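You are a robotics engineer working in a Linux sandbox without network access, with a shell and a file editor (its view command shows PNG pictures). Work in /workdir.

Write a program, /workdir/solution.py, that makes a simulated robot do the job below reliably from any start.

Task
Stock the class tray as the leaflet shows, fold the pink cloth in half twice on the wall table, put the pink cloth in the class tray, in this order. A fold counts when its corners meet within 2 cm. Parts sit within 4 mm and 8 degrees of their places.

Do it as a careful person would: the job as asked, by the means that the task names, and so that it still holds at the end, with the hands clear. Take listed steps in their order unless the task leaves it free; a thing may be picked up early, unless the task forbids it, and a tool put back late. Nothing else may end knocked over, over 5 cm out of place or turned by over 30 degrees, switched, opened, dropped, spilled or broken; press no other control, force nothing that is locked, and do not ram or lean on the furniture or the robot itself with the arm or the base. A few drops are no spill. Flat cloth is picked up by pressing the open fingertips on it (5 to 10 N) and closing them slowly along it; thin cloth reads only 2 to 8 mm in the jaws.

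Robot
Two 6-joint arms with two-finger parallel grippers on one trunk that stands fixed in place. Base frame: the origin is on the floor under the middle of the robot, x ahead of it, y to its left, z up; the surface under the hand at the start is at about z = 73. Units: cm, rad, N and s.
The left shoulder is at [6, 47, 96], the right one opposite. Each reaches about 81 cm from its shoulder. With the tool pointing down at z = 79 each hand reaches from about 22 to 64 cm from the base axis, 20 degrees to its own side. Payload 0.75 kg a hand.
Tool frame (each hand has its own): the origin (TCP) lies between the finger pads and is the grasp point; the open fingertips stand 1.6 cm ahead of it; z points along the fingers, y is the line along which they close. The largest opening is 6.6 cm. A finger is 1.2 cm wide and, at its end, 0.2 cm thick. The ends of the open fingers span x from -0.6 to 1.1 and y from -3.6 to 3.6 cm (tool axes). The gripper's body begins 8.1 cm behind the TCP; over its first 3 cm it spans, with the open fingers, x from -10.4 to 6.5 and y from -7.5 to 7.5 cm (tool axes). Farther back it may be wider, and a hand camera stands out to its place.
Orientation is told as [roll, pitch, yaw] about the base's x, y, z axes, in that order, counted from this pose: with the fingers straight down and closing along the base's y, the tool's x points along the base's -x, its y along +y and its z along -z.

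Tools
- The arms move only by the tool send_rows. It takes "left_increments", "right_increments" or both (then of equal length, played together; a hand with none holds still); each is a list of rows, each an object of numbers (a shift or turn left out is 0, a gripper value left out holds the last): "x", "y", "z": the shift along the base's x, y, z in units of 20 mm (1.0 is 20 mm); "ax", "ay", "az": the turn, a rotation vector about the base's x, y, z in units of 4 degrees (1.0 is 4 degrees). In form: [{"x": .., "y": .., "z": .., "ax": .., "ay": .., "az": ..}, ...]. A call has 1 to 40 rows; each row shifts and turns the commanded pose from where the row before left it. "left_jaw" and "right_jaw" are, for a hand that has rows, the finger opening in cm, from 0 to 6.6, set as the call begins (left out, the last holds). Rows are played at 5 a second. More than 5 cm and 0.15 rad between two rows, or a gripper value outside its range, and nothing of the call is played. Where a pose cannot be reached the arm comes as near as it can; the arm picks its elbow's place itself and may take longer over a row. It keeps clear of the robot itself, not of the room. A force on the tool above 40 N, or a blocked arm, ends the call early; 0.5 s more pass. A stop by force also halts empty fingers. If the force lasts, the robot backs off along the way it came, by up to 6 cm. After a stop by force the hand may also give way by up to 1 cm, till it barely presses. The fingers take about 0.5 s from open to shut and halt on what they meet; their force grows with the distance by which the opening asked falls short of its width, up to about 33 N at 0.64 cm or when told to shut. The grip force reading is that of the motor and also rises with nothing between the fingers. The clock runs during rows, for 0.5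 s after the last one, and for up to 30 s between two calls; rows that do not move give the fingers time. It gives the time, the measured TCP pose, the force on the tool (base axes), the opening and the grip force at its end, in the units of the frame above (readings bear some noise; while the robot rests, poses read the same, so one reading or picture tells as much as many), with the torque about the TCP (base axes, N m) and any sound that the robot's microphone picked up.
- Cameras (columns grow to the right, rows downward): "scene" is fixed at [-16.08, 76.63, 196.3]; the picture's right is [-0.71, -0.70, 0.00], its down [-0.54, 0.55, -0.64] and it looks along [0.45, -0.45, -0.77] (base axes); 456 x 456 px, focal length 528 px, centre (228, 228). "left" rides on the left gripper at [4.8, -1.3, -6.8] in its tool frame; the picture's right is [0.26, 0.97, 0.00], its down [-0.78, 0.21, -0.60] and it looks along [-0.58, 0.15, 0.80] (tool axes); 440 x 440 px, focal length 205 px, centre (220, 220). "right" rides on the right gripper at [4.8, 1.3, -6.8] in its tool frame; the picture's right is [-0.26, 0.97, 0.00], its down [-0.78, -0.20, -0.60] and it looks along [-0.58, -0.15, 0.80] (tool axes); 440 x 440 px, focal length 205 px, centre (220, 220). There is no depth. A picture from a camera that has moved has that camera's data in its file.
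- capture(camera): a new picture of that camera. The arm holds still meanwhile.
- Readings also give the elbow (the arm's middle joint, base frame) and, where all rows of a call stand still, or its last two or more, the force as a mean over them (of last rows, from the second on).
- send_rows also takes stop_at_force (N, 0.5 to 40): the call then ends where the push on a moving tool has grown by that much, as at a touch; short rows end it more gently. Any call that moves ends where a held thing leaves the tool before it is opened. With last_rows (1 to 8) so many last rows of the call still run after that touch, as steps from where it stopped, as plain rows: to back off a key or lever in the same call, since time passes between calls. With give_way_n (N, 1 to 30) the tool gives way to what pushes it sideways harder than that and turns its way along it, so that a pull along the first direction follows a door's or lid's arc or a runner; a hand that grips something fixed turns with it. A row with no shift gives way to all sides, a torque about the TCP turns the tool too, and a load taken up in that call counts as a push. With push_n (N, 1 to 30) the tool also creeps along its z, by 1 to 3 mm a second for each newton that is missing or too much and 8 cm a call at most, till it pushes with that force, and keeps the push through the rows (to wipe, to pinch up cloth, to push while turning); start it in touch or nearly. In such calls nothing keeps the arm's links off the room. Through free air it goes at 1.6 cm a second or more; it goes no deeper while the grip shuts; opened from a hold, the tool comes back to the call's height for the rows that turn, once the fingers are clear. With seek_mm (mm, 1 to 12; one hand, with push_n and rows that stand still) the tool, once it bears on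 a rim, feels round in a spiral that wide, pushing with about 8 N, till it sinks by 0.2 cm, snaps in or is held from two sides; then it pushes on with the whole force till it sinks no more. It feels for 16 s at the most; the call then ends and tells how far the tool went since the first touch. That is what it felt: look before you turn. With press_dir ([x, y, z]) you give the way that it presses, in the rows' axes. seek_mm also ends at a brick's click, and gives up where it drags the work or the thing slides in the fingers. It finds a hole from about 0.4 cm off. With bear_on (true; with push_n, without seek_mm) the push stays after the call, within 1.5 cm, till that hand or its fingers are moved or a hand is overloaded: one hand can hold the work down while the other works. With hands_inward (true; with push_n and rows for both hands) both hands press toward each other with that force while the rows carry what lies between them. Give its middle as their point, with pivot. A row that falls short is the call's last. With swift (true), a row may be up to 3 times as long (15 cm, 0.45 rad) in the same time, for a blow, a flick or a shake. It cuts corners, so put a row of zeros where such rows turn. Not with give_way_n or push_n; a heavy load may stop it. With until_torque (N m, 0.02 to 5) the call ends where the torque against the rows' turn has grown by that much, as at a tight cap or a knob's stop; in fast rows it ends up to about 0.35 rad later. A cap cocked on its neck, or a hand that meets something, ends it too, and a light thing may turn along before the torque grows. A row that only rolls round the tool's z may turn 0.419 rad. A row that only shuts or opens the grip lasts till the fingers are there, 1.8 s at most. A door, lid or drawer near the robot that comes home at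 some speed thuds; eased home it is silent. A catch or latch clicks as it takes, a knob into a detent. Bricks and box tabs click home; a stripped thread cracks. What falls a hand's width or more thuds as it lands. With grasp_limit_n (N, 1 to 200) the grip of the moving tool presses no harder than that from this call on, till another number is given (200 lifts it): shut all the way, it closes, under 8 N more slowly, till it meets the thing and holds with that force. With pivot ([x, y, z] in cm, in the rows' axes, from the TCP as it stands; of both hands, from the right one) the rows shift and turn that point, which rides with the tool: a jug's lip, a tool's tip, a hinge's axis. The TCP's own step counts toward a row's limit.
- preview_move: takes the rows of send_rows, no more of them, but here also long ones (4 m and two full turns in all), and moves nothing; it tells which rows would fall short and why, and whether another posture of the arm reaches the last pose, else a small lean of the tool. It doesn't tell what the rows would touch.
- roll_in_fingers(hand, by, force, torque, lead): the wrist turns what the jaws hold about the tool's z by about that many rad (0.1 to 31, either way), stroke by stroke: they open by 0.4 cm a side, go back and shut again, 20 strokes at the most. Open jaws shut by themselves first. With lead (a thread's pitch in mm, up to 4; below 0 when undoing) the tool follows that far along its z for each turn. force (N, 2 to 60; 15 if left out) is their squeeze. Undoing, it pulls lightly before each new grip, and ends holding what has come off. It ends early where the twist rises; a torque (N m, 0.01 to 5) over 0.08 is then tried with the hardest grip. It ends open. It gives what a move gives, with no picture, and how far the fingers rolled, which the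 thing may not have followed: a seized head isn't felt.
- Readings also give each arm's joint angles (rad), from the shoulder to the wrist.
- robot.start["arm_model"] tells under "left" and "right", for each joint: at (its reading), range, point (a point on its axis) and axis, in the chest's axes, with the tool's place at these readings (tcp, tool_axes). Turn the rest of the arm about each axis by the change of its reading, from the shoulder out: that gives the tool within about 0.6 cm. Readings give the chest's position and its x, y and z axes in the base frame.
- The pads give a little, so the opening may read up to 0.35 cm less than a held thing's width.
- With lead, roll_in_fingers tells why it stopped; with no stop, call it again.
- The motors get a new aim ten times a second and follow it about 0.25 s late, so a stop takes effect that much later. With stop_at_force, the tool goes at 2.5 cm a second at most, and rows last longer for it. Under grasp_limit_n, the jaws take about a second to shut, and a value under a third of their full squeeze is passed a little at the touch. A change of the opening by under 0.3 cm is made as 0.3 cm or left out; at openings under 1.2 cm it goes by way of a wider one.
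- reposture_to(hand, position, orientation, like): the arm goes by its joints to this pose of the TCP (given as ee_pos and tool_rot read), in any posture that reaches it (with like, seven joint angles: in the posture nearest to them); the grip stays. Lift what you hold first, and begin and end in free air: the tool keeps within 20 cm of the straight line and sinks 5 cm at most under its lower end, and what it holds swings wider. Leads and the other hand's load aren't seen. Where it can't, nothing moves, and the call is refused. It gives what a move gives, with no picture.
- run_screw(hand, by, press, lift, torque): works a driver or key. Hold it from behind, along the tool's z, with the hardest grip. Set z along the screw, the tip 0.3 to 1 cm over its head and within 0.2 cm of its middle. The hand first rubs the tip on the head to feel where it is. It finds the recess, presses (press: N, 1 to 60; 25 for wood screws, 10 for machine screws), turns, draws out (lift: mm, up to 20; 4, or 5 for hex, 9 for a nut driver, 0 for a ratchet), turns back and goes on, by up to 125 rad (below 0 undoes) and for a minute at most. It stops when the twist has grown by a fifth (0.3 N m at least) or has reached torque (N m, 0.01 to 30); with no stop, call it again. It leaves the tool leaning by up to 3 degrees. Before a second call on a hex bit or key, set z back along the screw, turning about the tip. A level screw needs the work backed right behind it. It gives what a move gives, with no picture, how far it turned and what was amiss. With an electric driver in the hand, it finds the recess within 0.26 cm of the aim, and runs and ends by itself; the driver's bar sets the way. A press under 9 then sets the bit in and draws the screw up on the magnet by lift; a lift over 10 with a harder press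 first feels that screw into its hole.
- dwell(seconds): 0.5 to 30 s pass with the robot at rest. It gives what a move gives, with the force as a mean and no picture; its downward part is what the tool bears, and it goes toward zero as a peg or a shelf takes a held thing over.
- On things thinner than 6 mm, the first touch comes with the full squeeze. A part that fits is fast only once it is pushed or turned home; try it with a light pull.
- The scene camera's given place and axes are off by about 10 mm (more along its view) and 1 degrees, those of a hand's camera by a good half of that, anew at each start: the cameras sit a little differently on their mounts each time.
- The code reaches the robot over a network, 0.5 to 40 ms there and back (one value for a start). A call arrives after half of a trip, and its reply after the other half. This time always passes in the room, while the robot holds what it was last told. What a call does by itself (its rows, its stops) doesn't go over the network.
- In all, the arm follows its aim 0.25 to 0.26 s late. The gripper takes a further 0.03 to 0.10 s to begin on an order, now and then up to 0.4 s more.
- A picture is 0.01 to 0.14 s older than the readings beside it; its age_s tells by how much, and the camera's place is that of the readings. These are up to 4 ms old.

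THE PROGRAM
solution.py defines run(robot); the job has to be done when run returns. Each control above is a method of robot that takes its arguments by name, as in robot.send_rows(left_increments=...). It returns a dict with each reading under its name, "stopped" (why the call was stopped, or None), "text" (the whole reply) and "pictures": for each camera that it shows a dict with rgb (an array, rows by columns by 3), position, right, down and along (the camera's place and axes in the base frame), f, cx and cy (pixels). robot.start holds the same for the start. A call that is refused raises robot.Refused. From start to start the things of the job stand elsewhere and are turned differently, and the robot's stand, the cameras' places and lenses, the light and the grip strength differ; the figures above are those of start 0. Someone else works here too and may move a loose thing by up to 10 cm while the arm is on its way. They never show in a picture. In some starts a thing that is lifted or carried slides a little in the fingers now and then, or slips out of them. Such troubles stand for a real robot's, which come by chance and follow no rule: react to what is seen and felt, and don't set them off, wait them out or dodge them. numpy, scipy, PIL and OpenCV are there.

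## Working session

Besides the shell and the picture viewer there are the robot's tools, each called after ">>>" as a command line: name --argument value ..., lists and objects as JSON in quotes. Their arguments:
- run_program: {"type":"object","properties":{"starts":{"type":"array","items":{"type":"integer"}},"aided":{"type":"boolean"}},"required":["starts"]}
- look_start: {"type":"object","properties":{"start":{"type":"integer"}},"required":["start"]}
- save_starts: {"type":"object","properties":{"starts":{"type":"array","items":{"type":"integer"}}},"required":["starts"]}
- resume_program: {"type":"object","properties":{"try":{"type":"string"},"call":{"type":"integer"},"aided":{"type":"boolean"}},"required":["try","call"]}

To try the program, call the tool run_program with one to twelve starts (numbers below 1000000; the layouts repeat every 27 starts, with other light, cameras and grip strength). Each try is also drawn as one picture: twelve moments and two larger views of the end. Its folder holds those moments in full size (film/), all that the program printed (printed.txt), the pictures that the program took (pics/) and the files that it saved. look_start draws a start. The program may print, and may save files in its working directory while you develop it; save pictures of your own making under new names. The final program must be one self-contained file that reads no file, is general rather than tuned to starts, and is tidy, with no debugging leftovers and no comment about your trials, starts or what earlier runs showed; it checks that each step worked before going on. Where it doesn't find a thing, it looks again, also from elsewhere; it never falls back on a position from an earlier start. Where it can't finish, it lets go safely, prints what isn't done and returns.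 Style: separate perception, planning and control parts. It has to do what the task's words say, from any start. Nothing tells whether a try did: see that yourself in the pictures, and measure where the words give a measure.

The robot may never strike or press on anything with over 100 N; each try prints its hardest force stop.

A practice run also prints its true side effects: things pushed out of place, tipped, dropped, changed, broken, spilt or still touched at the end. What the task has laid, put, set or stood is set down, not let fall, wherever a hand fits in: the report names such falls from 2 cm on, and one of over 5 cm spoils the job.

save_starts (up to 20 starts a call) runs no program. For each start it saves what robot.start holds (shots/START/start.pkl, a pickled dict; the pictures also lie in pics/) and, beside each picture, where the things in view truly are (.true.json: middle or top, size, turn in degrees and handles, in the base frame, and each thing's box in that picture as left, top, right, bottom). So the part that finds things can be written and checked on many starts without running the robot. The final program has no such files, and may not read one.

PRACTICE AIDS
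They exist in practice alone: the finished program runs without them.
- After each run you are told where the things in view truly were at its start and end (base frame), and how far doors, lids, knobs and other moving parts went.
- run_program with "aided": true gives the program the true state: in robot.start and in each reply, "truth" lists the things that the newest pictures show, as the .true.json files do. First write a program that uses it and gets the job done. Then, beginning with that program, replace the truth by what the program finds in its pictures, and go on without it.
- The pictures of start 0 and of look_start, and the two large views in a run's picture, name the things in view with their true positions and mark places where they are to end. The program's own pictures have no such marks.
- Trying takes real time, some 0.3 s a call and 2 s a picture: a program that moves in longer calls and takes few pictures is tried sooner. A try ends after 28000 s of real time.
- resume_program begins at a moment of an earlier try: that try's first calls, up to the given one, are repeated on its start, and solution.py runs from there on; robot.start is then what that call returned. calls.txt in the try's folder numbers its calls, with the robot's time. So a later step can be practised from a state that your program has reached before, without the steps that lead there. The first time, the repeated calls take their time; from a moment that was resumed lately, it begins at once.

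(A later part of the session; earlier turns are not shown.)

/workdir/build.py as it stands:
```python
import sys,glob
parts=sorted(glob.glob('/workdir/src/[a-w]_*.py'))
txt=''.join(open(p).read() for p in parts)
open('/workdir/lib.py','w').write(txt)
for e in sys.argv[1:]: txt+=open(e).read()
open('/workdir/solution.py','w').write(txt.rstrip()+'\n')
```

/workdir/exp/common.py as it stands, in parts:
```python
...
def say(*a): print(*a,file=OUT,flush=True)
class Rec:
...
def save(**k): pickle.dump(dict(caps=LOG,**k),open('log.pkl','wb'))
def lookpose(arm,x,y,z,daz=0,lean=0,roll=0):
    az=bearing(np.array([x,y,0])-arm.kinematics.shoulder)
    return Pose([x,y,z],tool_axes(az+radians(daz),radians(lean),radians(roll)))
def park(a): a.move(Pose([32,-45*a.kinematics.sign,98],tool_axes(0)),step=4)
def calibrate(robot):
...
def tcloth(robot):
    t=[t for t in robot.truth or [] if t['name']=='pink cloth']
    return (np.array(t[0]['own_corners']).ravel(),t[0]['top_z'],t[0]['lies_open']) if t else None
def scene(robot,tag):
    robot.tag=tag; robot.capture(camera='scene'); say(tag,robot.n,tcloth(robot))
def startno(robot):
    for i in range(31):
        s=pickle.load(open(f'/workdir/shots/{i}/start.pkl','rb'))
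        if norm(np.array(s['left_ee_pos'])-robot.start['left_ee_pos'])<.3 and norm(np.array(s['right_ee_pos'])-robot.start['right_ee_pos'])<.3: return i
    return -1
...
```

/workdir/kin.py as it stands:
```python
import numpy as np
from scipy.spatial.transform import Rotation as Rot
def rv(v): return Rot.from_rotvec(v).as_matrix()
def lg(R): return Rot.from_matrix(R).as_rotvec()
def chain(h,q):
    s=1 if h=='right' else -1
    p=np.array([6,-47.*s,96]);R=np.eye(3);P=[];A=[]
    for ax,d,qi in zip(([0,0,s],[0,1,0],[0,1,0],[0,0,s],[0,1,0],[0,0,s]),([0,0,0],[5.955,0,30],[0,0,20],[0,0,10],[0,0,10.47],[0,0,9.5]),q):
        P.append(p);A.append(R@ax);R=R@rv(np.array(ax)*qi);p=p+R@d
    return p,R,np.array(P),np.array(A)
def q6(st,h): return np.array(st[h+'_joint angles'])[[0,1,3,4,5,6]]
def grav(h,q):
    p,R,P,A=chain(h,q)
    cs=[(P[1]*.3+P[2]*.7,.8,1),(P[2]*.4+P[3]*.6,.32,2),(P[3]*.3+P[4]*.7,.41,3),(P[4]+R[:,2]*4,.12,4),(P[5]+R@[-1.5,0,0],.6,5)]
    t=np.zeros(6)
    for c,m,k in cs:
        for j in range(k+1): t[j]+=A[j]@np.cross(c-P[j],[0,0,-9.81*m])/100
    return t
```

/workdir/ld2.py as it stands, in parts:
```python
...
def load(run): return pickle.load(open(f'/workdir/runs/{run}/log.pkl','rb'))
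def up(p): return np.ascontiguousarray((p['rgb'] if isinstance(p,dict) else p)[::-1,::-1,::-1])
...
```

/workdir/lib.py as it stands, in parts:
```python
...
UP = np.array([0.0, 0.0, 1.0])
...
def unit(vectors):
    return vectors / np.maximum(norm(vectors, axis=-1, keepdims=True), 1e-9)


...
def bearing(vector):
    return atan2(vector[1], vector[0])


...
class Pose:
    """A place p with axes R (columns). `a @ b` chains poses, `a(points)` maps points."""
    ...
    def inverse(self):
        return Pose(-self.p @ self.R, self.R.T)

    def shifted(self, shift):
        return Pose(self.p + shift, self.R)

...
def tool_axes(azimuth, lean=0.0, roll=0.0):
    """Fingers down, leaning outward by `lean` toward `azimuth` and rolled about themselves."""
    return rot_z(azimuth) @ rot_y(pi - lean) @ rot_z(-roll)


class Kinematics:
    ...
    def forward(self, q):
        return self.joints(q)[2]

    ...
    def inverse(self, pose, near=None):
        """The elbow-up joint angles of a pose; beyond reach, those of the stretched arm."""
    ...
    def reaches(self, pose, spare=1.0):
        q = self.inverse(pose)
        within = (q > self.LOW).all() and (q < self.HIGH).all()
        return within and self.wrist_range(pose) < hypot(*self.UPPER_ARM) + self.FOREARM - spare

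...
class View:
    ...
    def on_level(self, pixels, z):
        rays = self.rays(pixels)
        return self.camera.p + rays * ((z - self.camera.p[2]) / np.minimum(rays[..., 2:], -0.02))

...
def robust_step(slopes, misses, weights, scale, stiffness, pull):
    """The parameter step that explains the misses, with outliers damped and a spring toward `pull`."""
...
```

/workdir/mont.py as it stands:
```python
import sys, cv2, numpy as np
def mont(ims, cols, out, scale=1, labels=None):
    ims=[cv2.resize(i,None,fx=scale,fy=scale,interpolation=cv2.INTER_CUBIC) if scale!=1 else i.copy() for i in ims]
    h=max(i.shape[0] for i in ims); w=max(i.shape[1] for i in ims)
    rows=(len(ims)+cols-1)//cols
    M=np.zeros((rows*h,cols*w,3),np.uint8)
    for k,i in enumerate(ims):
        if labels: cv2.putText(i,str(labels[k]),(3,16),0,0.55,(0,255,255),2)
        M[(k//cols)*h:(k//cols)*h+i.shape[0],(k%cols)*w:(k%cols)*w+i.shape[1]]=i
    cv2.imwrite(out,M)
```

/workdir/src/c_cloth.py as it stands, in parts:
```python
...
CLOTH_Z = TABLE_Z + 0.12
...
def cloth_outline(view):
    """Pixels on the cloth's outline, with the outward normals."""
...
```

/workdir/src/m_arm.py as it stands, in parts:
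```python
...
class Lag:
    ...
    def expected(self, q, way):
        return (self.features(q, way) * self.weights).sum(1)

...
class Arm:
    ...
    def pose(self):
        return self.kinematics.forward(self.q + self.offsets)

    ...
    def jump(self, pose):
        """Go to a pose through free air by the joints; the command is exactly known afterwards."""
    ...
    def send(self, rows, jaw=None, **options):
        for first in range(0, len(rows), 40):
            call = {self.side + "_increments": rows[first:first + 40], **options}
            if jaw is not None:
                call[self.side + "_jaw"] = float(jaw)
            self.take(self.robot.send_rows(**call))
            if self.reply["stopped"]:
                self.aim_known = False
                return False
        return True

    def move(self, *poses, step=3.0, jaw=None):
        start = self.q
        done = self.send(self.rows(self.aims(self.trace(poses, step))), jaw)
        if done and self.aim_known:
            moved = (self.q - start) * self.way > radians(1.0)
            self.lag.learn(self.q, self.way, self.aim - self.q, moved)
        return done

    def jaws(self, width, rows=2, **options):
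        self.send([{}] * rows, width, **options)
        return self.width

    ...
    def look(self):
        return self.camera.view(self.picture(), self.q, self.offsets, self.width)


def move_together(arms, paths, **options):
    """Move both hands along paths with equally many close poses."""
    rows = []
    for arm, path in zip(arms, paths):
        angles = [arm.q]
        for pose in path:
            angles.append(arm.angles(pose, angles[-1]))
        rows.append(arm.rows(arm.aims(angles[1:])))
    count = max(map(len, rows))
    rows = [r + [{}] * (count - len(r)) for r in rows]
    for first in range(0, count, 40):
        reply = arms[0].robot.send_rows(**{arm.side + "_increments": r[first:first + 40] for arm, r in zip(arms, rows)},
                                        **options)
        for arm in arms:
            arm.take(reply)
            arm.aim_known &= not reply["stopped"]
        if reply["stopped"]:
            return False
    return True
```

```bash
cd /workdir && for r in 0 1 2 4; do grep -v -E "^(right_|left_|chest|t:)" runs/007_start$r/out.txt | cut -c1-330; done; cat > t0.py <<'E'
from ld2 import *
C=[p for p in load('007_start0')['caps'] if p['tag']!='cloth']
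mont([up(p) if p['cam']!='scene' else p['rgb'][...,::-1] for p in C],6,'v/a.png',0.7,[p['tag'] for p in C])
E
python t0.py
```

```text
/workdir/runs/007_start0 0
offs [-0.43  0.05 -0.21  1.56  0.63  3.87] [-0.2   0.16 -0.42  0.63  0.85  0.75] corners [ 35.29  19.19  34.9  -13.8   62.58 -13.88  63.16  18.55] (array([ 35.4,  19.5,  73.1,  35. , -13.7,  73.1,  62.6, -13.5,  73.1,  63.2,  18.7,  73.1]), 74.1, 0.98)
left err [ 0.06 -0.09  0.25] [-10.8   6.    5.1]
4, -1.1]
left joints allow a turn about the tool's z of: [2.967, -3.142]
pressed [ 0.56 -0.26  0.11] [-13.9   7.5   9.8]
w 0.22 7.9
shut [ 0.94 -0.22  0.09] [-1.8  1.7 10.9] 0.19 33.2 53.2
right err [ 0.05 -0.06  0.29] [-12.1  -8.2   4.6]
.4]
right joints allow a turn about the tool's z of: [2.967, -2.967]
pressed [0.51 0.11 0.02] [-10.9  -6.   10.4]
w 0.19 7.3
shut [ 0.99  0.11 -0.01] [-0.5 -0.9 10.2] 0.15 33.1 66.5
pinched 51 (array([ 37.1,  20.2,  73.1,  36.8, -13.8,  73.1,  62.4, -11. ,  73.2,  63.4,  17.6,  73.1]), 74.3, 0.97)
[-0.19 -0.12 -1.81] [-0.07 -0.01 -1.9 ] 0.19 0.15
k0 53 (array([ 36.5,  20.5,  73.1,  35.7, -13.5,  73.1,  56.3, -11.2,  79.8,  57. ,  18. ,  79.1]), 80.9, 0.79)
[-0.33  0.   -1.79] [-0.04  0.1  -1.8 ] 0.19 0.15
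k6 57 (array([ 36.1,  20.5,  73.1,  35.8, -13.4,  73.1,  49.5, -11.1,  82.9,  50. ,  18.2,  82.1]), 83.9, 0.56)
[-0.16 -0.13 -1.77] [-0.03  0.09 -1.64] 0.19 0.15
k12 61 (array([ 36.1,  20.5,  73.1,  35.8, -13.4,  73.1,  42.5, -11.1,  80.7,  43.1,  18.3,  79.8]), 81.8, 0.46)
[-0.04 -0.47 -1.06] [ 0.3   0.16 -1.07] 0.15 0.15
k18 65 (array([ 36.2,  20.1,  73.1,  35.7, -13.8,  73.1,  37.8, -10.9,  73.3,  38.5,  17.9,  73.2]), 74.4, 0.42)
open 70 (array([ 36.7,  20.6,  73. ,  35.6, -13.4,  73. ,  38.8, -12.4,  73.5,  39.3,  19. ,  73.2]), 74.7, 0.42)
end 75 (array([ 36.5,  20.4,  73.1,  35.5, -13.3,  73.1,  39.7, -12.7,  73.3,  39.4,  18.8,  73.3]), 74.4, 0.42)
/workdir/runs/007_start1 1
offs [ 0.61 -0.24  0.3  -1.86  0.48  0.55] [ 0.77  0.43 -0.48 -1.34  0.   -5.04] corners [ 36.62  19.79  38.29 -13.65  65.94 -11.88  64.39  20.62] (array([ 36.9,  19.6,  73.1,  38.5, -13.7,  73.1,  66.3, -11.8,  73.4,  64.8,  20.3,  73.1]), 74.1, 1.0)
left err [0.07 0.11 0.29] [-12.9   6.3   4.6]
6, -1.3]
left joints allow a turn about the tool's z of: [2.967, -2.967]
pressed [ 0.57 -0.09  0.25] [-12.7   4.7   9.8]
w 0.0 26.2
shut [ 0.8  -0.13  0.24] [-10.9   3.2  10.3] 0.0 25.2 52.8
right err [ 0.04 -0.01  0.26] [-19.  -11.8   4.5]
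.7]
right joints allow a turn about the tool's z of: [2.967, -3.142]
pressed [ 0.43  0.21 -0.04] [-17.1 -10.4   9.7]
w 0.29 12.7
shut [ 0.77  0.31 -0.02] [-11.5  -7.2  11.5] 0.29 13.2 65.3
pinched 51 (array([ 38.5,  20. ,  73.1,  40.6, -13.9,  73.1,  66.2, -10.9,  73.3,  65. ,  19.8,  73.2]), 74.3, 0.95)
STOP 52 stopped in row 4 (left hand): the held thing left the tool; the commanded pose is now the measured one
[ 1.98  0.14 -3.85] [ 1.96  0.06 -4.56] 0.0 0.18
k0 53 (array([ 38.7,  20.2,  73.1,  39.9, -13.8,  73.1,  62.6,  -9.9,  77.1,  65.9,  19.3,  73.1]), 78.4, 0.92)
[ 1.98  0.38 -5.2 ] [ 1.71 -0.3  -6.43] 0.0 0.18
k6 57 (array([ 38.9,  20.2,  73.1,  39.3, -13.8,  73.1,  55.3, -10.7,  78.1,  65.6,  16. ,  73.1]), 79.4, 0.79)
[ 2.02  0.26 -5.01] [ 1.73 -0.37 -6.32] 0.0 0.18
k12 61 (array([ 39. ,  20.1,  73.1,  39. , -13.9,  73.1,  48.4, -11.1,  75.9,  64.1,  12.6,  73.1]), 77.2, 0.67)
[ 3.97 -1.22 -1.12] [ 4.45  1.38 -1.08] 0.0 0.2
k18 65 (array([ 39.8,  18.8,  73.1,  39.1, -13. ,  73.1,  46.4,  -9.7,  73.6,  63.5,  11.6,  73.1]), 74.8, 0.62)
STOP 68 stopped in row 1 (right hand): the force on the tool passed its limit at 42 N (the readings are from after the stop); the commanded pose is now the measured one
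open 70 (array([ 40.6,  19.8,  73.1,  39.9, -13.8,  73.1,  47.1, -11. ,  74.2,  63.5,  11.7,  73.1]), 75.0, 0.63)
end 75 (array([ 39.9,  19.9,  73.1,  39.7, -13.8,  73.1,  47.3, -13.5,  73.5,  63.6,  11.7,  73.1]), 74.8, 0.65)
/workdir/runs/007_start2 2
offs [ 0.31 -0.05 -0.13 -2.11  1.42  0.13] [ 1.12  0.19 -0.29 -0.77 -2.17  1.85] corners [35.47 26.29 34.02 -7.06 61.67 -7.93 63.44 24.53] (array([35.8, 25.7, 73.1, 33.9, -7.5, 73.1, 61.6, -8.4, 73.1, 63.6, 23.6, 73.1]), 74.1, 1.0)
left err [0.07 0.06 0.35] [-12.8   5.9   5.1]
0, -1.9]
left joints allow a turn about the tool's z of: [2.967, -2.967]
pressed [ 0.5  -0.15  0.2 ] [-12.6   4.4  10.7]
w 0.19 15.2
shut [ 0.88 -0.31  0.23] [-10.    4.1  10.9] 0.19 15.0 55.4
right err [0.21 0.08 0.49] [5.8 3.4 3.4]
12.3]
right joints allow a turn about the tool's z of: [2.967, -2.967]
pressed [0.34 0.33 0.02] [-15.3 -11.5  12.3]
w 0.22 8.0
shut [0.59 0.6  0.02] [-8.8 -7.3 11.6] 0.17 33.7 69.3
pinched 51 (array([38.4, 26.2, 73.1, 36.8, -7.7, 73.1, 61.2, -4.8, 73.1, 63.5, 22.3, 73.1]), 75.8, 0.94)
[-0.28 -0.22 -1.57] [-0.17  0.38 -2.07] 0.22 0.17
k0 53 (array([36.6, 25.9, 73.1, 35.6, -8. , 73.1, 55.5, -4.8, 79.5, 56.8, 22.5, 78.6]), 81.5, 0.76)
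[ 0.03 -0.47 -1.36] [-0.24  0.33 -2.17] 0.22 0.17
k6 57 (array([36.4, 25.9, 73.1, 35.6, -8. , 73.1, 48.5, -4.5, 82.4, 50.1, 22.7, 81.8]), 84.7, 0.52)
[-0.16 -0.51 -1.42] [-0.08  0.37 -1.85] 0.22 0.17
k12 61 (array([36.4, 25.9, 73.1, 35.6, -8. , 73.1, 41.7, -4.1, 80.3, 42.9, 23.1, 79.3]), 82.2, 0.37)
[-0.23 -0.72 -1.33] [ 0.34  0.72 -0.96] 0.22 0.17
k18 65 (array([36.7, 25.7, 73.1, 35.2, -7.7, 73.1, 37.1, -3.6, 73.1, 38.9, 23.7, 73.2]), 74.8, 0.41)
open 70 (array([37.1, 26.3, 73. , 35.7, -7.7, 73.1, 38.1, -4.8, 73.2, 39.9, 25.3, 73.5]), 75.2, 0.41)
end 75 (array([36.9, 25.8, 73.1, 35.6, -7.8, 73.1, 39.5, -6.6, 73.3, 40.1, 25.1, 73.4]), 74.6, 0.42)
/workdir/runs/007_start4 4
offs [-1.15 -0.02 -0.08  2.51  1.31 -2.09] [ 0.24  0.2  -0.39 -0.53  0.93  1.37] corners [34.22 24.64 33.89 -8.54 61.56 -8.51 62.13 23.95] (array([34.5, 24.7, 73.1, 34.1, -8.5, 73.1, 61.8, -8.3, 73.1, 62.3, 23.9, 73.1]), 74.1, 0.98)
left err [ 0.05 -0.01  0.37] [-10.1   4.5   5.1]
.2, -1.4]
left joints allow a turn about the tool's z of: [3.142, -2.967]
pressed [ 0.49 -0.17  0.08] [-8.2  3.7 10.5]
shut [ 0.73 -0.1   0.07] [-4.1  2.6 10.7] 0.23 5.9 54.4
right err [-0.05  0.02  0.24] [-13.   -9.9   5.1]
, 7.4]
right joints allow a turn about the tool's z of: [2.967, -2.967]
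pressed [0.35 0.32 0.1 ] [-6.3 -4.8  7.4]
shut [0.59 0.46 0.09] [-12.4 -10.4  10.8] 0.16 1.7 68.7
pinched 49 (array([36. , 25.4, 73.1, 35.5, -8.6, 73.1, 61.1, -7.3, 73.1, 62.2, 22.9, 73.1]), 74.2, 0.98)
[-0.05  0.04 -1.61] [-0.05 -0.09 -1.83] 0.2 0.08
k0 51 (array([33.4, 25.2, 73.1, 35.9, -8.7, 73.1, 63.3, -5.7, 73.1, 56.2, 23.3, 79.3]), 81.0, 0.93)
[-0.01  0.09 -1.55] [-0.08 -0.19 -1.83] 0.2 0.08
k6 55 (array([29.9, 24.3, 71.8, 37.6, -8.6, 73.1, 64.1, -0.8, 73.1, 49.3, 23.6, 82.3]), 84.0, 0.85)
[ 0.03  0.05 -1.44] [-0.09 -0.21 -1.77] 0.2 0.08
k12 59 (array([30.7, 22.1, 66.4, 38.9, -8.8, 73.1, 63.3,  4.3, 73.1, 42.3, 23.8, 80. ]), 81.8, 0.78)
[-0.59 -0.2  -1.47] [ 0.23 -0.25 -1.21] 0.23 0.08
k18 63 (array([30.4, 21.8, 65.8, 39.1, -8.7, 73.1, 61.3,  6.7, 73.1, 37.8, 23.8, 73.2]), 75.1, 0.7)
open 68 (array([30.6, 23.6, 66.5, 38. , -7.6, 73.1, 61.2,  6.5, 73.1, 38.4, 25.2, 73.2]), 74.8, 0.71)
end 73 (array([30.6, 23.6, 66.4, 38. , -7.6, 73.1, 61.2,  6.5, 73.1, 37.9, 26. , 73.6]), 74.9, 0.71)
```

View /workdir/v/a.png

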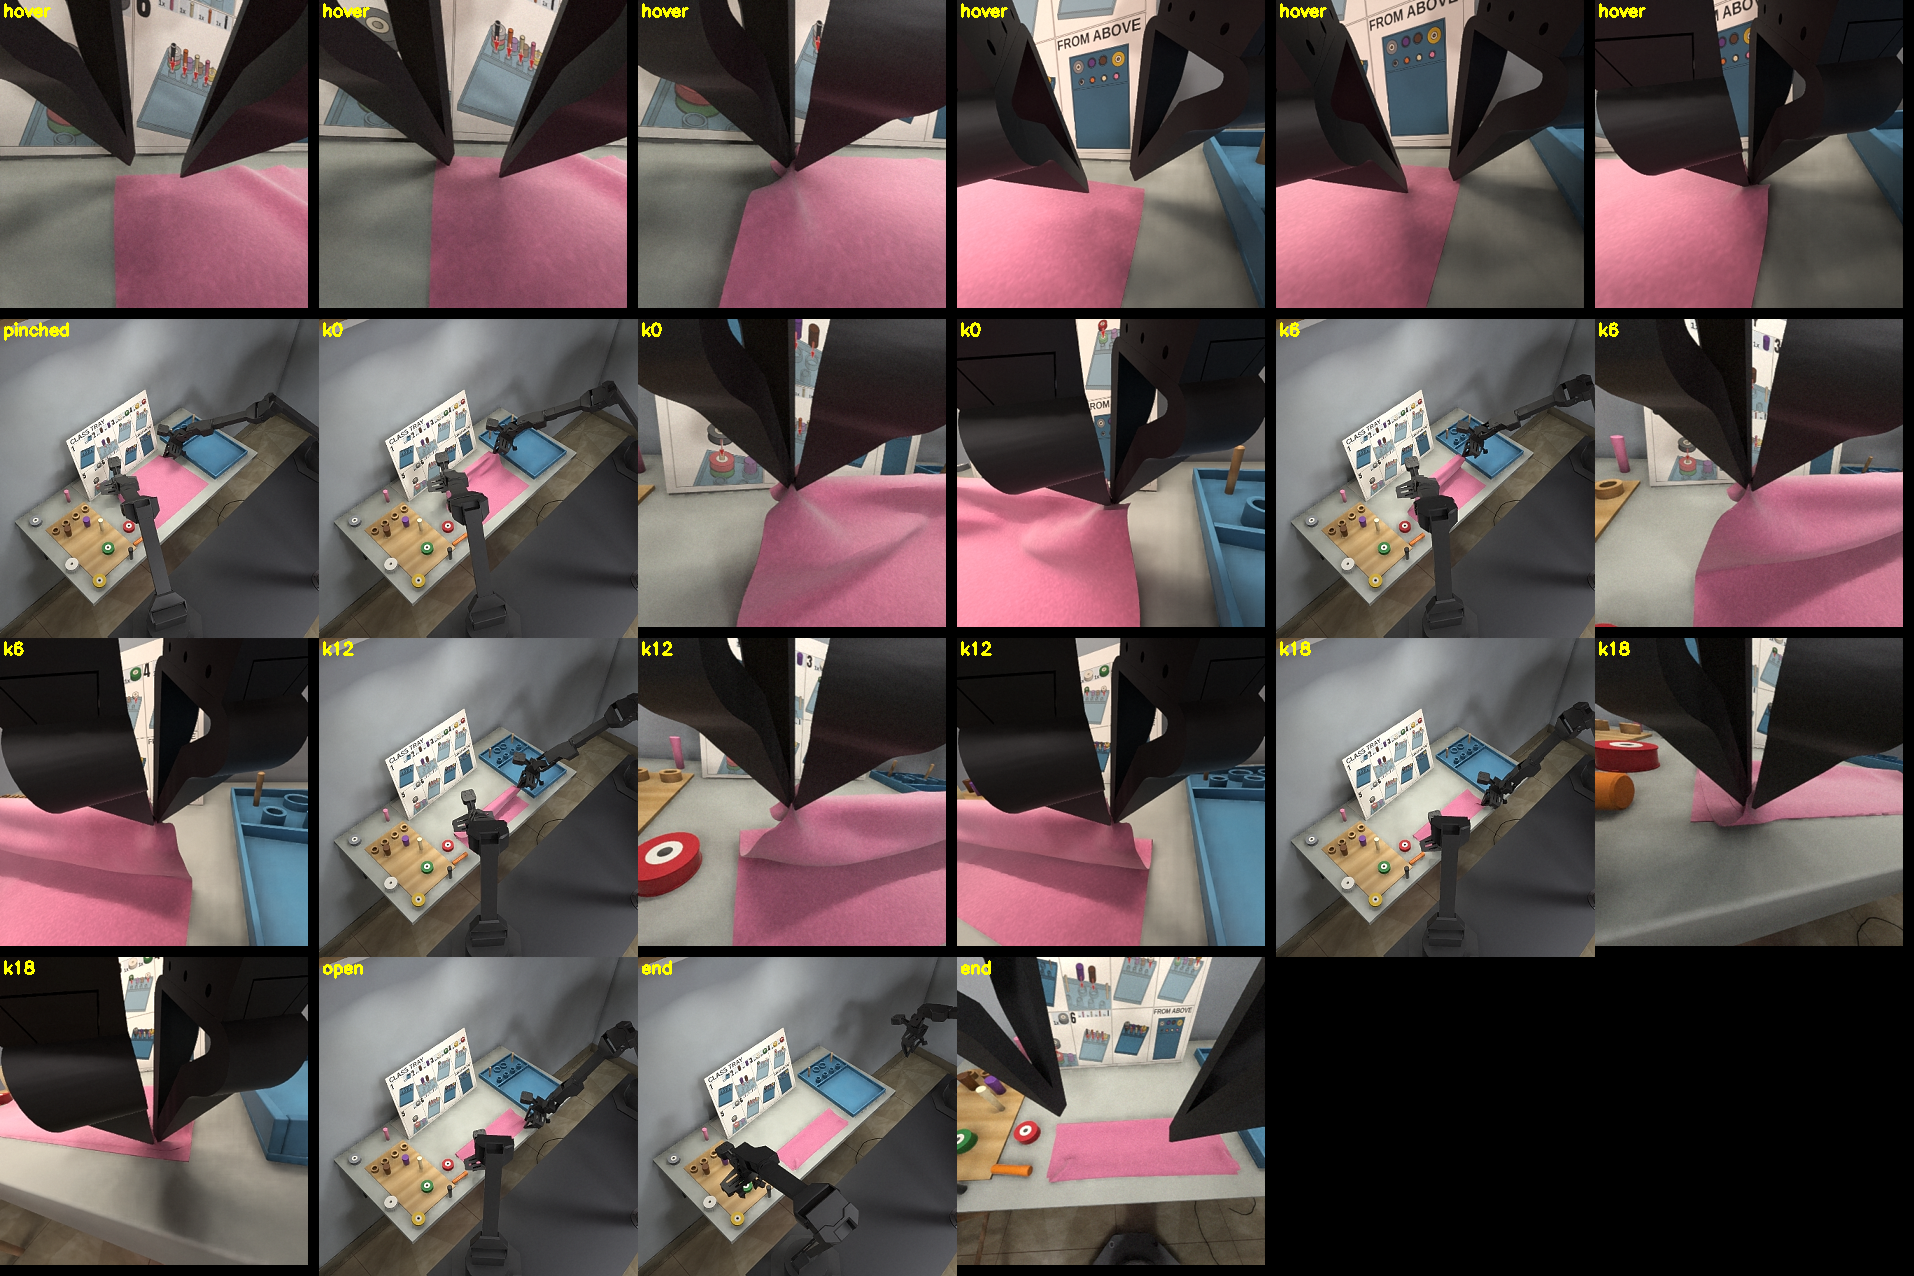

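```bash
cd /workdir && cat > t0.py <<'E'
from ld2 import *
ims=[]
for r in (0,2):
    C=[p for p in load(f'007_start{r}')['caps'] if p['tag']!='cloth' and p['cam']!='scene']
    for i in (2,5,10,11,12,13): ims.append(up(C[i])[170:370,130:330])
    ims.append(up(C[14])[200:400,30:230]);ims.append(up(C[14])[200:400,230:430])
mont(ims,4,'v/a.png',2.2)
E
python t0.py; tail -30 runs/007_start0/calls.txt | cut -c1-200; grep -B3 -A3 "allow" runs/007_start0/out.txt | head -30
```

```text
48 65.6 s send_rows
49 66.5 s send_rows
50 66.5 s capture
51 66.5 s capture
52 68.2 s send_rows
53 68.2 s capture
54 68.2 s capture
55 68.2 s capture
56 70.0 s send_rows
57 70.0 s capture
58 70.0 s capture
59 70.0 s capture
60 71.7 s send_rows
61 71.7 s capture
62 71.7 s capture
63 71.7 s capture
64 73.5 s send_rows
65 73.5 s capture
66 73.5 s capture
67 73.5 s capture
68 74.8 s send_rows
69 77.0 s send_rows
70 77.0 s capture
71 78.9 s send_rows
72 80.8 s send_rows
73 83.3 s send_rows
74 86.0 s send_rows
75 86.0 s capture
76 89.3 s send_rows
77 89.4 s capture
right_gripper_force: 0.0
right_joint angles: [0.077, -0.278, 0.0, 2.133, -0.003, 1.286, 0.087]
right_elbow: [3.48, -47.21, 126.5]
left joints allow a turn about the tool's z of: [2.967, -3.142]
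chest position: [-0.02, -0.01, 96.0]
chest axes: [[1.0, 0.0, 0.0002], [0.0, 1.0, 0.0], [-0.0002, 0.0, 1.0]]
pressed [ 0.56 -0.26  0.11] [-13.9   7.5   9.8]
--
right_gripper_force: 0.0
right_joint angles: [0.574, 1.011, 0.0, 1.082, -0.01, 0.497, -0.019]
right_elbow: [29.99, -31.49, 106.89]
right joints allow a turn about the tool's z of: [2.967, -2.967]
chest position: [-0.04, -0.01, 96.0]
chest axes: [[1.0, 0.0, 0.0004], [0.0, 1.0, 0.0], [-0.0004, 0.0, 1.0]]
pressed [0.51 0.11 0.02] [-10.9  -6.   10.4]
```

View /workdir/v/a.png

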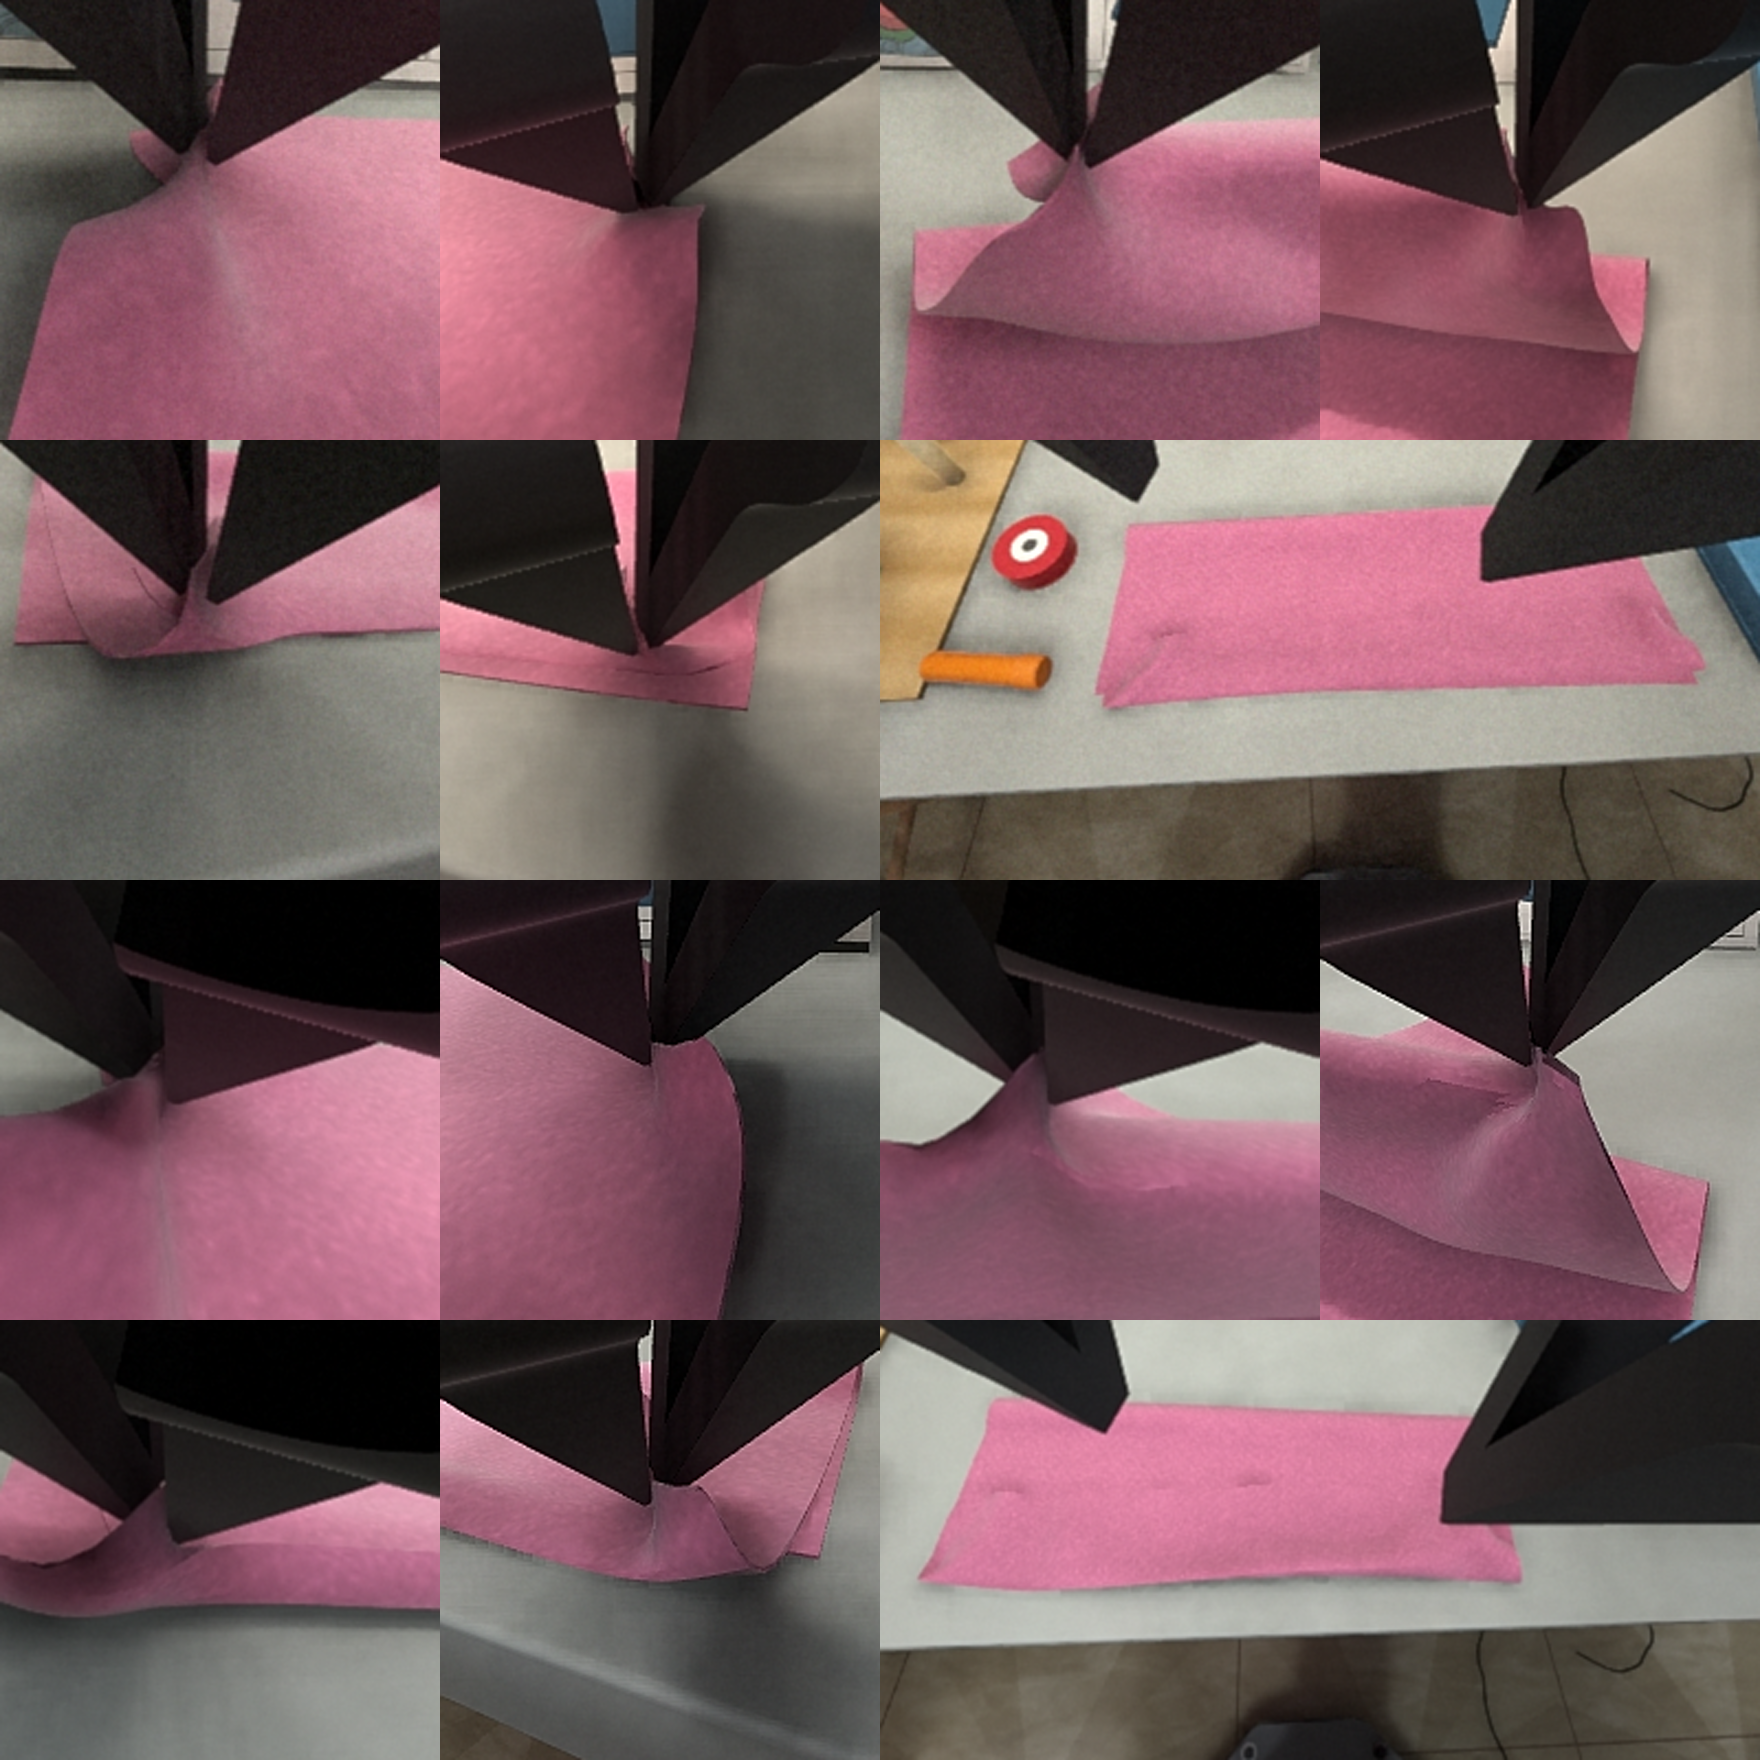

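```bash
cd /workdir && cat > t1.py <<'E'
from ld2 import *
import kin
for run in ('006_start0','006_start1','006_start2','006_start4'):
  D=load(run);M={(m['side'],m['t']):m for m in D['moves']}
  for h in ('left','right'):
    E=[];Fs=[];X=[];Tq=[]
    for p in D['caps']:
        if p['cam']!=h: continue
        m=M[h,p['state']['t']];tp,R,P,A=kin.chain(h,m['q']);F=np.array(p['state'][h+'_contact_force']);T=np.array(p['state'][h+'_torque'])
        J=np.cross(A,(tp-P)/100).T; e=m['aim']-m['q']
        J6=np.vstack([J,A.T])
        X.append((np.linalg.pinv(J.T)*e,np.linalg.inv(J6.T)[:3]*e,np.linalg.inv(J6.T)[3:]*e));Fs.append(F);Tq.append(T)
    Fs=np.concatenate(Fs)
    for k in(0,1):
        Z=np.vstack([x[k] for x in X]);s=np.linalg.lstsq(Z,-Fs,rcond=None)[0];print(run,h,k,s,np.std(Z@s+Fs).round(2),np.std(Fs).round(2))
E
python t1.py
```

```text
006_start0 left 0 [ 44.99  63.36 360.59 -79.68 222.24  -0.  ] 4.88 7.86
006_start0 left 1 [ 105.47   80.85  121.89  601.84  -97.03 -151.98] 4.27 7.86
006_start0 right 0 [  88.79   74.44  393.74 -263.51  293.98   -0.  ] 4.85 6.9
006_start0 right 1 [110.01  49.42  96.53 323.26 -60.46 -95.89] 5.22 6.9
006_start1 left 0 [  34.55   44.79  430.97 -262.37  175.7    -0.  ] 3.17 7.04
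006_start1 left 1 [  81.34   64.02  137.9   484.88  -52.96 -158.92] 2.7 7.04
006_start1 right 0 [ 99.65  83.54 510.31  39.86 353.83  -0.  ] 4.08 7.44
006_start1 right 1 [ 214.13   42.6   148.8  -483.65  -68.64  102.83] 4.68 7.44
006_start2 left 0 [ 27.97  68.89 393.68 -98.96 245.45  -0.  ] 3.73 7.44
006_start2 left 1 [ 37.52  62.6  133.51 -25.83 -53.93 -15.53] 3.44 7.44
006_start2 right 0 [ -231.44    66.95   303.52 -1197.07   -43.36     0.  ] 3.64 7.5
006_start2 right 1 [  93.28  104.35   78.71  358.43   73.63 -173.13] 3.27 7.5
006_start4 left 0 [ 81.35  65.26 420.95  80.32 265.27   0.  ] 3.23 6.28
006_start4 left 1 [ 36.98  78.22 141.3  -77.68 -86.86  30.41] 2.85 6.28
006_start4 right 0 [  28.05   65.    337.48 -436.06 -127.95   -0.  ] 2.93 6.57
006_start4 right 1 [148.36  91.74  93.33 201.02 116.15 -99.02] 3.23 6.57
```

```bash
cd /workdir && python - <<'E'
s=open('src/c_cloth.py').read()
s+='''def edge_points(views):
    """Points on the cloth's outline on the table, with their outward directions."""
    points, facing = [], []
    for view in views:
        pixels, normals = cloth_outline(view)
        flat = view.on_level(pixels, CLOTH_Z)
        along = unit(view.on_level(pixels + normals[:, ::-1] * [-1, 1], CLOTH_Z) - flat)
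        points.append(flat)
        facing.append(np.cross(UP, along))
    return np.vstack(points), np.vstack(facing)


def find_corner(views, guess, outward, span=10.0):
    """The cloth's corner near `guess`, where the edges that face the two `outward` ways meet."""
    points, facing = edge_points(views)
    points -= guess
    lines = []
    for normal, other in (outward, outward[::-1]):
        along, across = points @ -other, points @ normal
        near = (facing @ normal > 0.9) & (abs(across) < 4) & (along > -3) & (along < span)
        if near.sum() < 6:
            return None
        level = np.median(across[near])
        shift, slope = robust_step(np.c_[np.ones(near.sum()), along[near]], across[near] - level,
                                   np.ones(near.sum()), 0.1, [0.01, 3.0], np.zeros(2))
        lines.append(np.r_[(normal + slope * other)[:2], level + shift])
    lines = np.array(lines)
    return guess + np.r_[np.linalg.solve(lines[:, :2], lines[:, 2]), 0]


'''
open('src/c_cloth.py','w').write(s)
s=open('src/m_arm.py').read()
s=s.replace('''            if self.reply["stopped"]:
                self.aim_known = False
                return False
        return True
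''','''            if self.reply["stopped"]:
                self.guess_aim(0.0)
                return False
        return True

    def guess_aim(self, friction=1.0):
        """Reckon the command from the readings after a call has changed it by itself."""
        self.aim = self.q + friction * self.lag.expected(self.q, self.way)
        self.aim_known = False
''')
s=s.replace('''            arm.aim_known &= not reply["stopped"]
''','''            if reply["stopped"]:
                arm.guess_aim(0.0)
''')
open('src/m_arm.py','w').write(s)
E
cat > exp/fold1.py <<'E'
TIP=np.array([0.29,0,1.6])
def tippose(p,R): return Pose(p-R@TIP,R)
def leanfor(a,p,least=0):
    az=bearing(p-a.kinematics.shoulder)
    for lean in range(least,70,2):
        if a.kinematics.reaches(tippose(p,tool_axes(az,radians(lean))),2) and a.kinematics.reaches(tippose(p+UP*5,tool_axes(az,radians(lean))),1): return az,radians(lean)
def run(robot):
    robot=Rec(robot);no=startno(robot);say(os.getcwd(),no)
    L,R,c=calibrate(robot)
    NL,NR,FR,FL=c
    w=3.0
    inset,side,endlean,apex,least={0:(.9,.4,55,8,16),1:(.9,.4,55,4,24),2:(.9,.4,0,4,16),4:(.9,-.5,55,8,16)}[no]
    info=[]
    for a,F,N,O in((L,FL,NL,FR),(R,FR,NR,FL)):
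        dx=unit(N-F);dy=unit(O-F)
        az,lean=leanfor(a,F+dx*inset+dy*1.5,least);Rt=tool_axes(az,lean)
        a.move(tippose(F+dx*5+dy*3+UP*12,Rt),tippose(F+dx*1+dy*2+UP*6,Rt),jaw=6.6);robot.tag='hover'
        F2=find_corner([a.look()],F,np.array([-dx,-dy]));say('corner',F,F2,tcloth(robot))
        if F2 is not None: F=F2
        ax=Rt[:,1]*np.sign(Rt[:,1]@dy)
        g=F+dx*(inset+w/2*abs(ax@dx))+dy*(side+w/2*(ax@dy))
        P=tippose(g+UP*.25,Rt)
        a.move(P.shifted(UP*2),jaw=w)
        a.move(P.shifted(UP*.3),step=1);say(a.side,'err',a.pose.p-P.p,a.force,degrees(lean))
        a.send([{}]*3,push_n=6,press_dir=[0,0,-1]);say('pressed',a.pose.p-P.p,a.force,a.reply['t'])
        a.look()
        a.send([{}]*10,0,push_n=6,press_dir=[0,0,-1],grasp_limit_n=6); say('w',a.width,a.reply[a.side+'_gripper_force'],a.reply['t']); a.jaws(0,grasp_limit_n=200)
        say('shut',a.pose.p-P.p,a.force,a.width,a.reply[a.side+'_gripper_force'],a.reply['t']);a.look()
        a.move(a.pose.shifted(UP*2.5),step=1);a.guess_aim();say('lift',a.pose.p-P.p,a.width,a.reply[a.side+'_gripper_force'])
        info.append((g,F,N,dx,dy,az,lean))
    scene(robot,'pinched')
    T=np.array(tcloth(robot)[0]).reshape(4,3)
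    paths=[]
    for a,(g,F,N,dx,dy,az,lean) in zip((L,R),info):
        N=T[np.argmin(norm(T-N,axis=1))]
        start=a.pose(TIP);goal=N+dy*0.8+dx*0.3;goal[2]=74.3
        path=[]
        for s in np.linspace(0,1,25)[1:]:
            p=start+(goal-start)*s;p[2]=73+np.interp(s,[0,.3,.5,.8,1],[start[2]-73,apex,apex,2.5,1.5])
            path.append(tippose(p,tool_axes(az+(0-az)*s*(endlean>0),lean+(radians(endlean)-lean)*min(1,s*1.5)*(endlean>0))))
        paths.append(path)
    for k in range(0,24,6):
        move_together((L,R),[p[k:k+6] for p in paths]);say(L.pose.p-paths[0][k+5].p,R.pose.p-paths[1][k+5].p,L.width,R.width);scene(robot,f'k{k}')
        if k>=12: L.look();R.look()
    for a in(L,R): a.jaws(1.6,3)
    scene(robot,'open');L.look();R.look()
    for a in(L,R): a.move(a.pose.shifted(-a.pose.R[:,2]*3+UP*1),a.pose.shifted(-a.pose.R[:,2]*3+UP*10),step=1.5)
    scene(robot,'end');park(R)
    L.move(lookpose(L,40,10,90,0,0,35),jaw=6.6);L.look()
    rec=[]
    L.jump(Pose([40,20,95],tool_axes(-.5)))
    for p,lean in(((52,12),0),((58,0),35)):
        p=np.array([*p,73.]);Rt=tool_axes(bearing(p-L.kinematics.shoulder),radians(lean))
        L.move(tippose(p+UP*8,Rt),jaw=0);L.move(tippose(p+UP*1,Rt),step=1)
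        for i in range(9):
            L.send([dict(z=-.2)],0);L.aim=L.kinematics.inverse(L.kinematics.forward(L.aim).shifted(UP*-.4),L.aim)
            rec.append((L.q,L.aim,L.force,L.reply['left_torque']));say(L.pose(TIP)-p,np.degrees(L.aim-L.q),L.force,L.reply['left_torque'])
        L.move(tippose(p+UP*8,Rt))
    save(rec=rec)
E
python build.py exp/common.py exp/fold1.py
```

```text
(no output)
```

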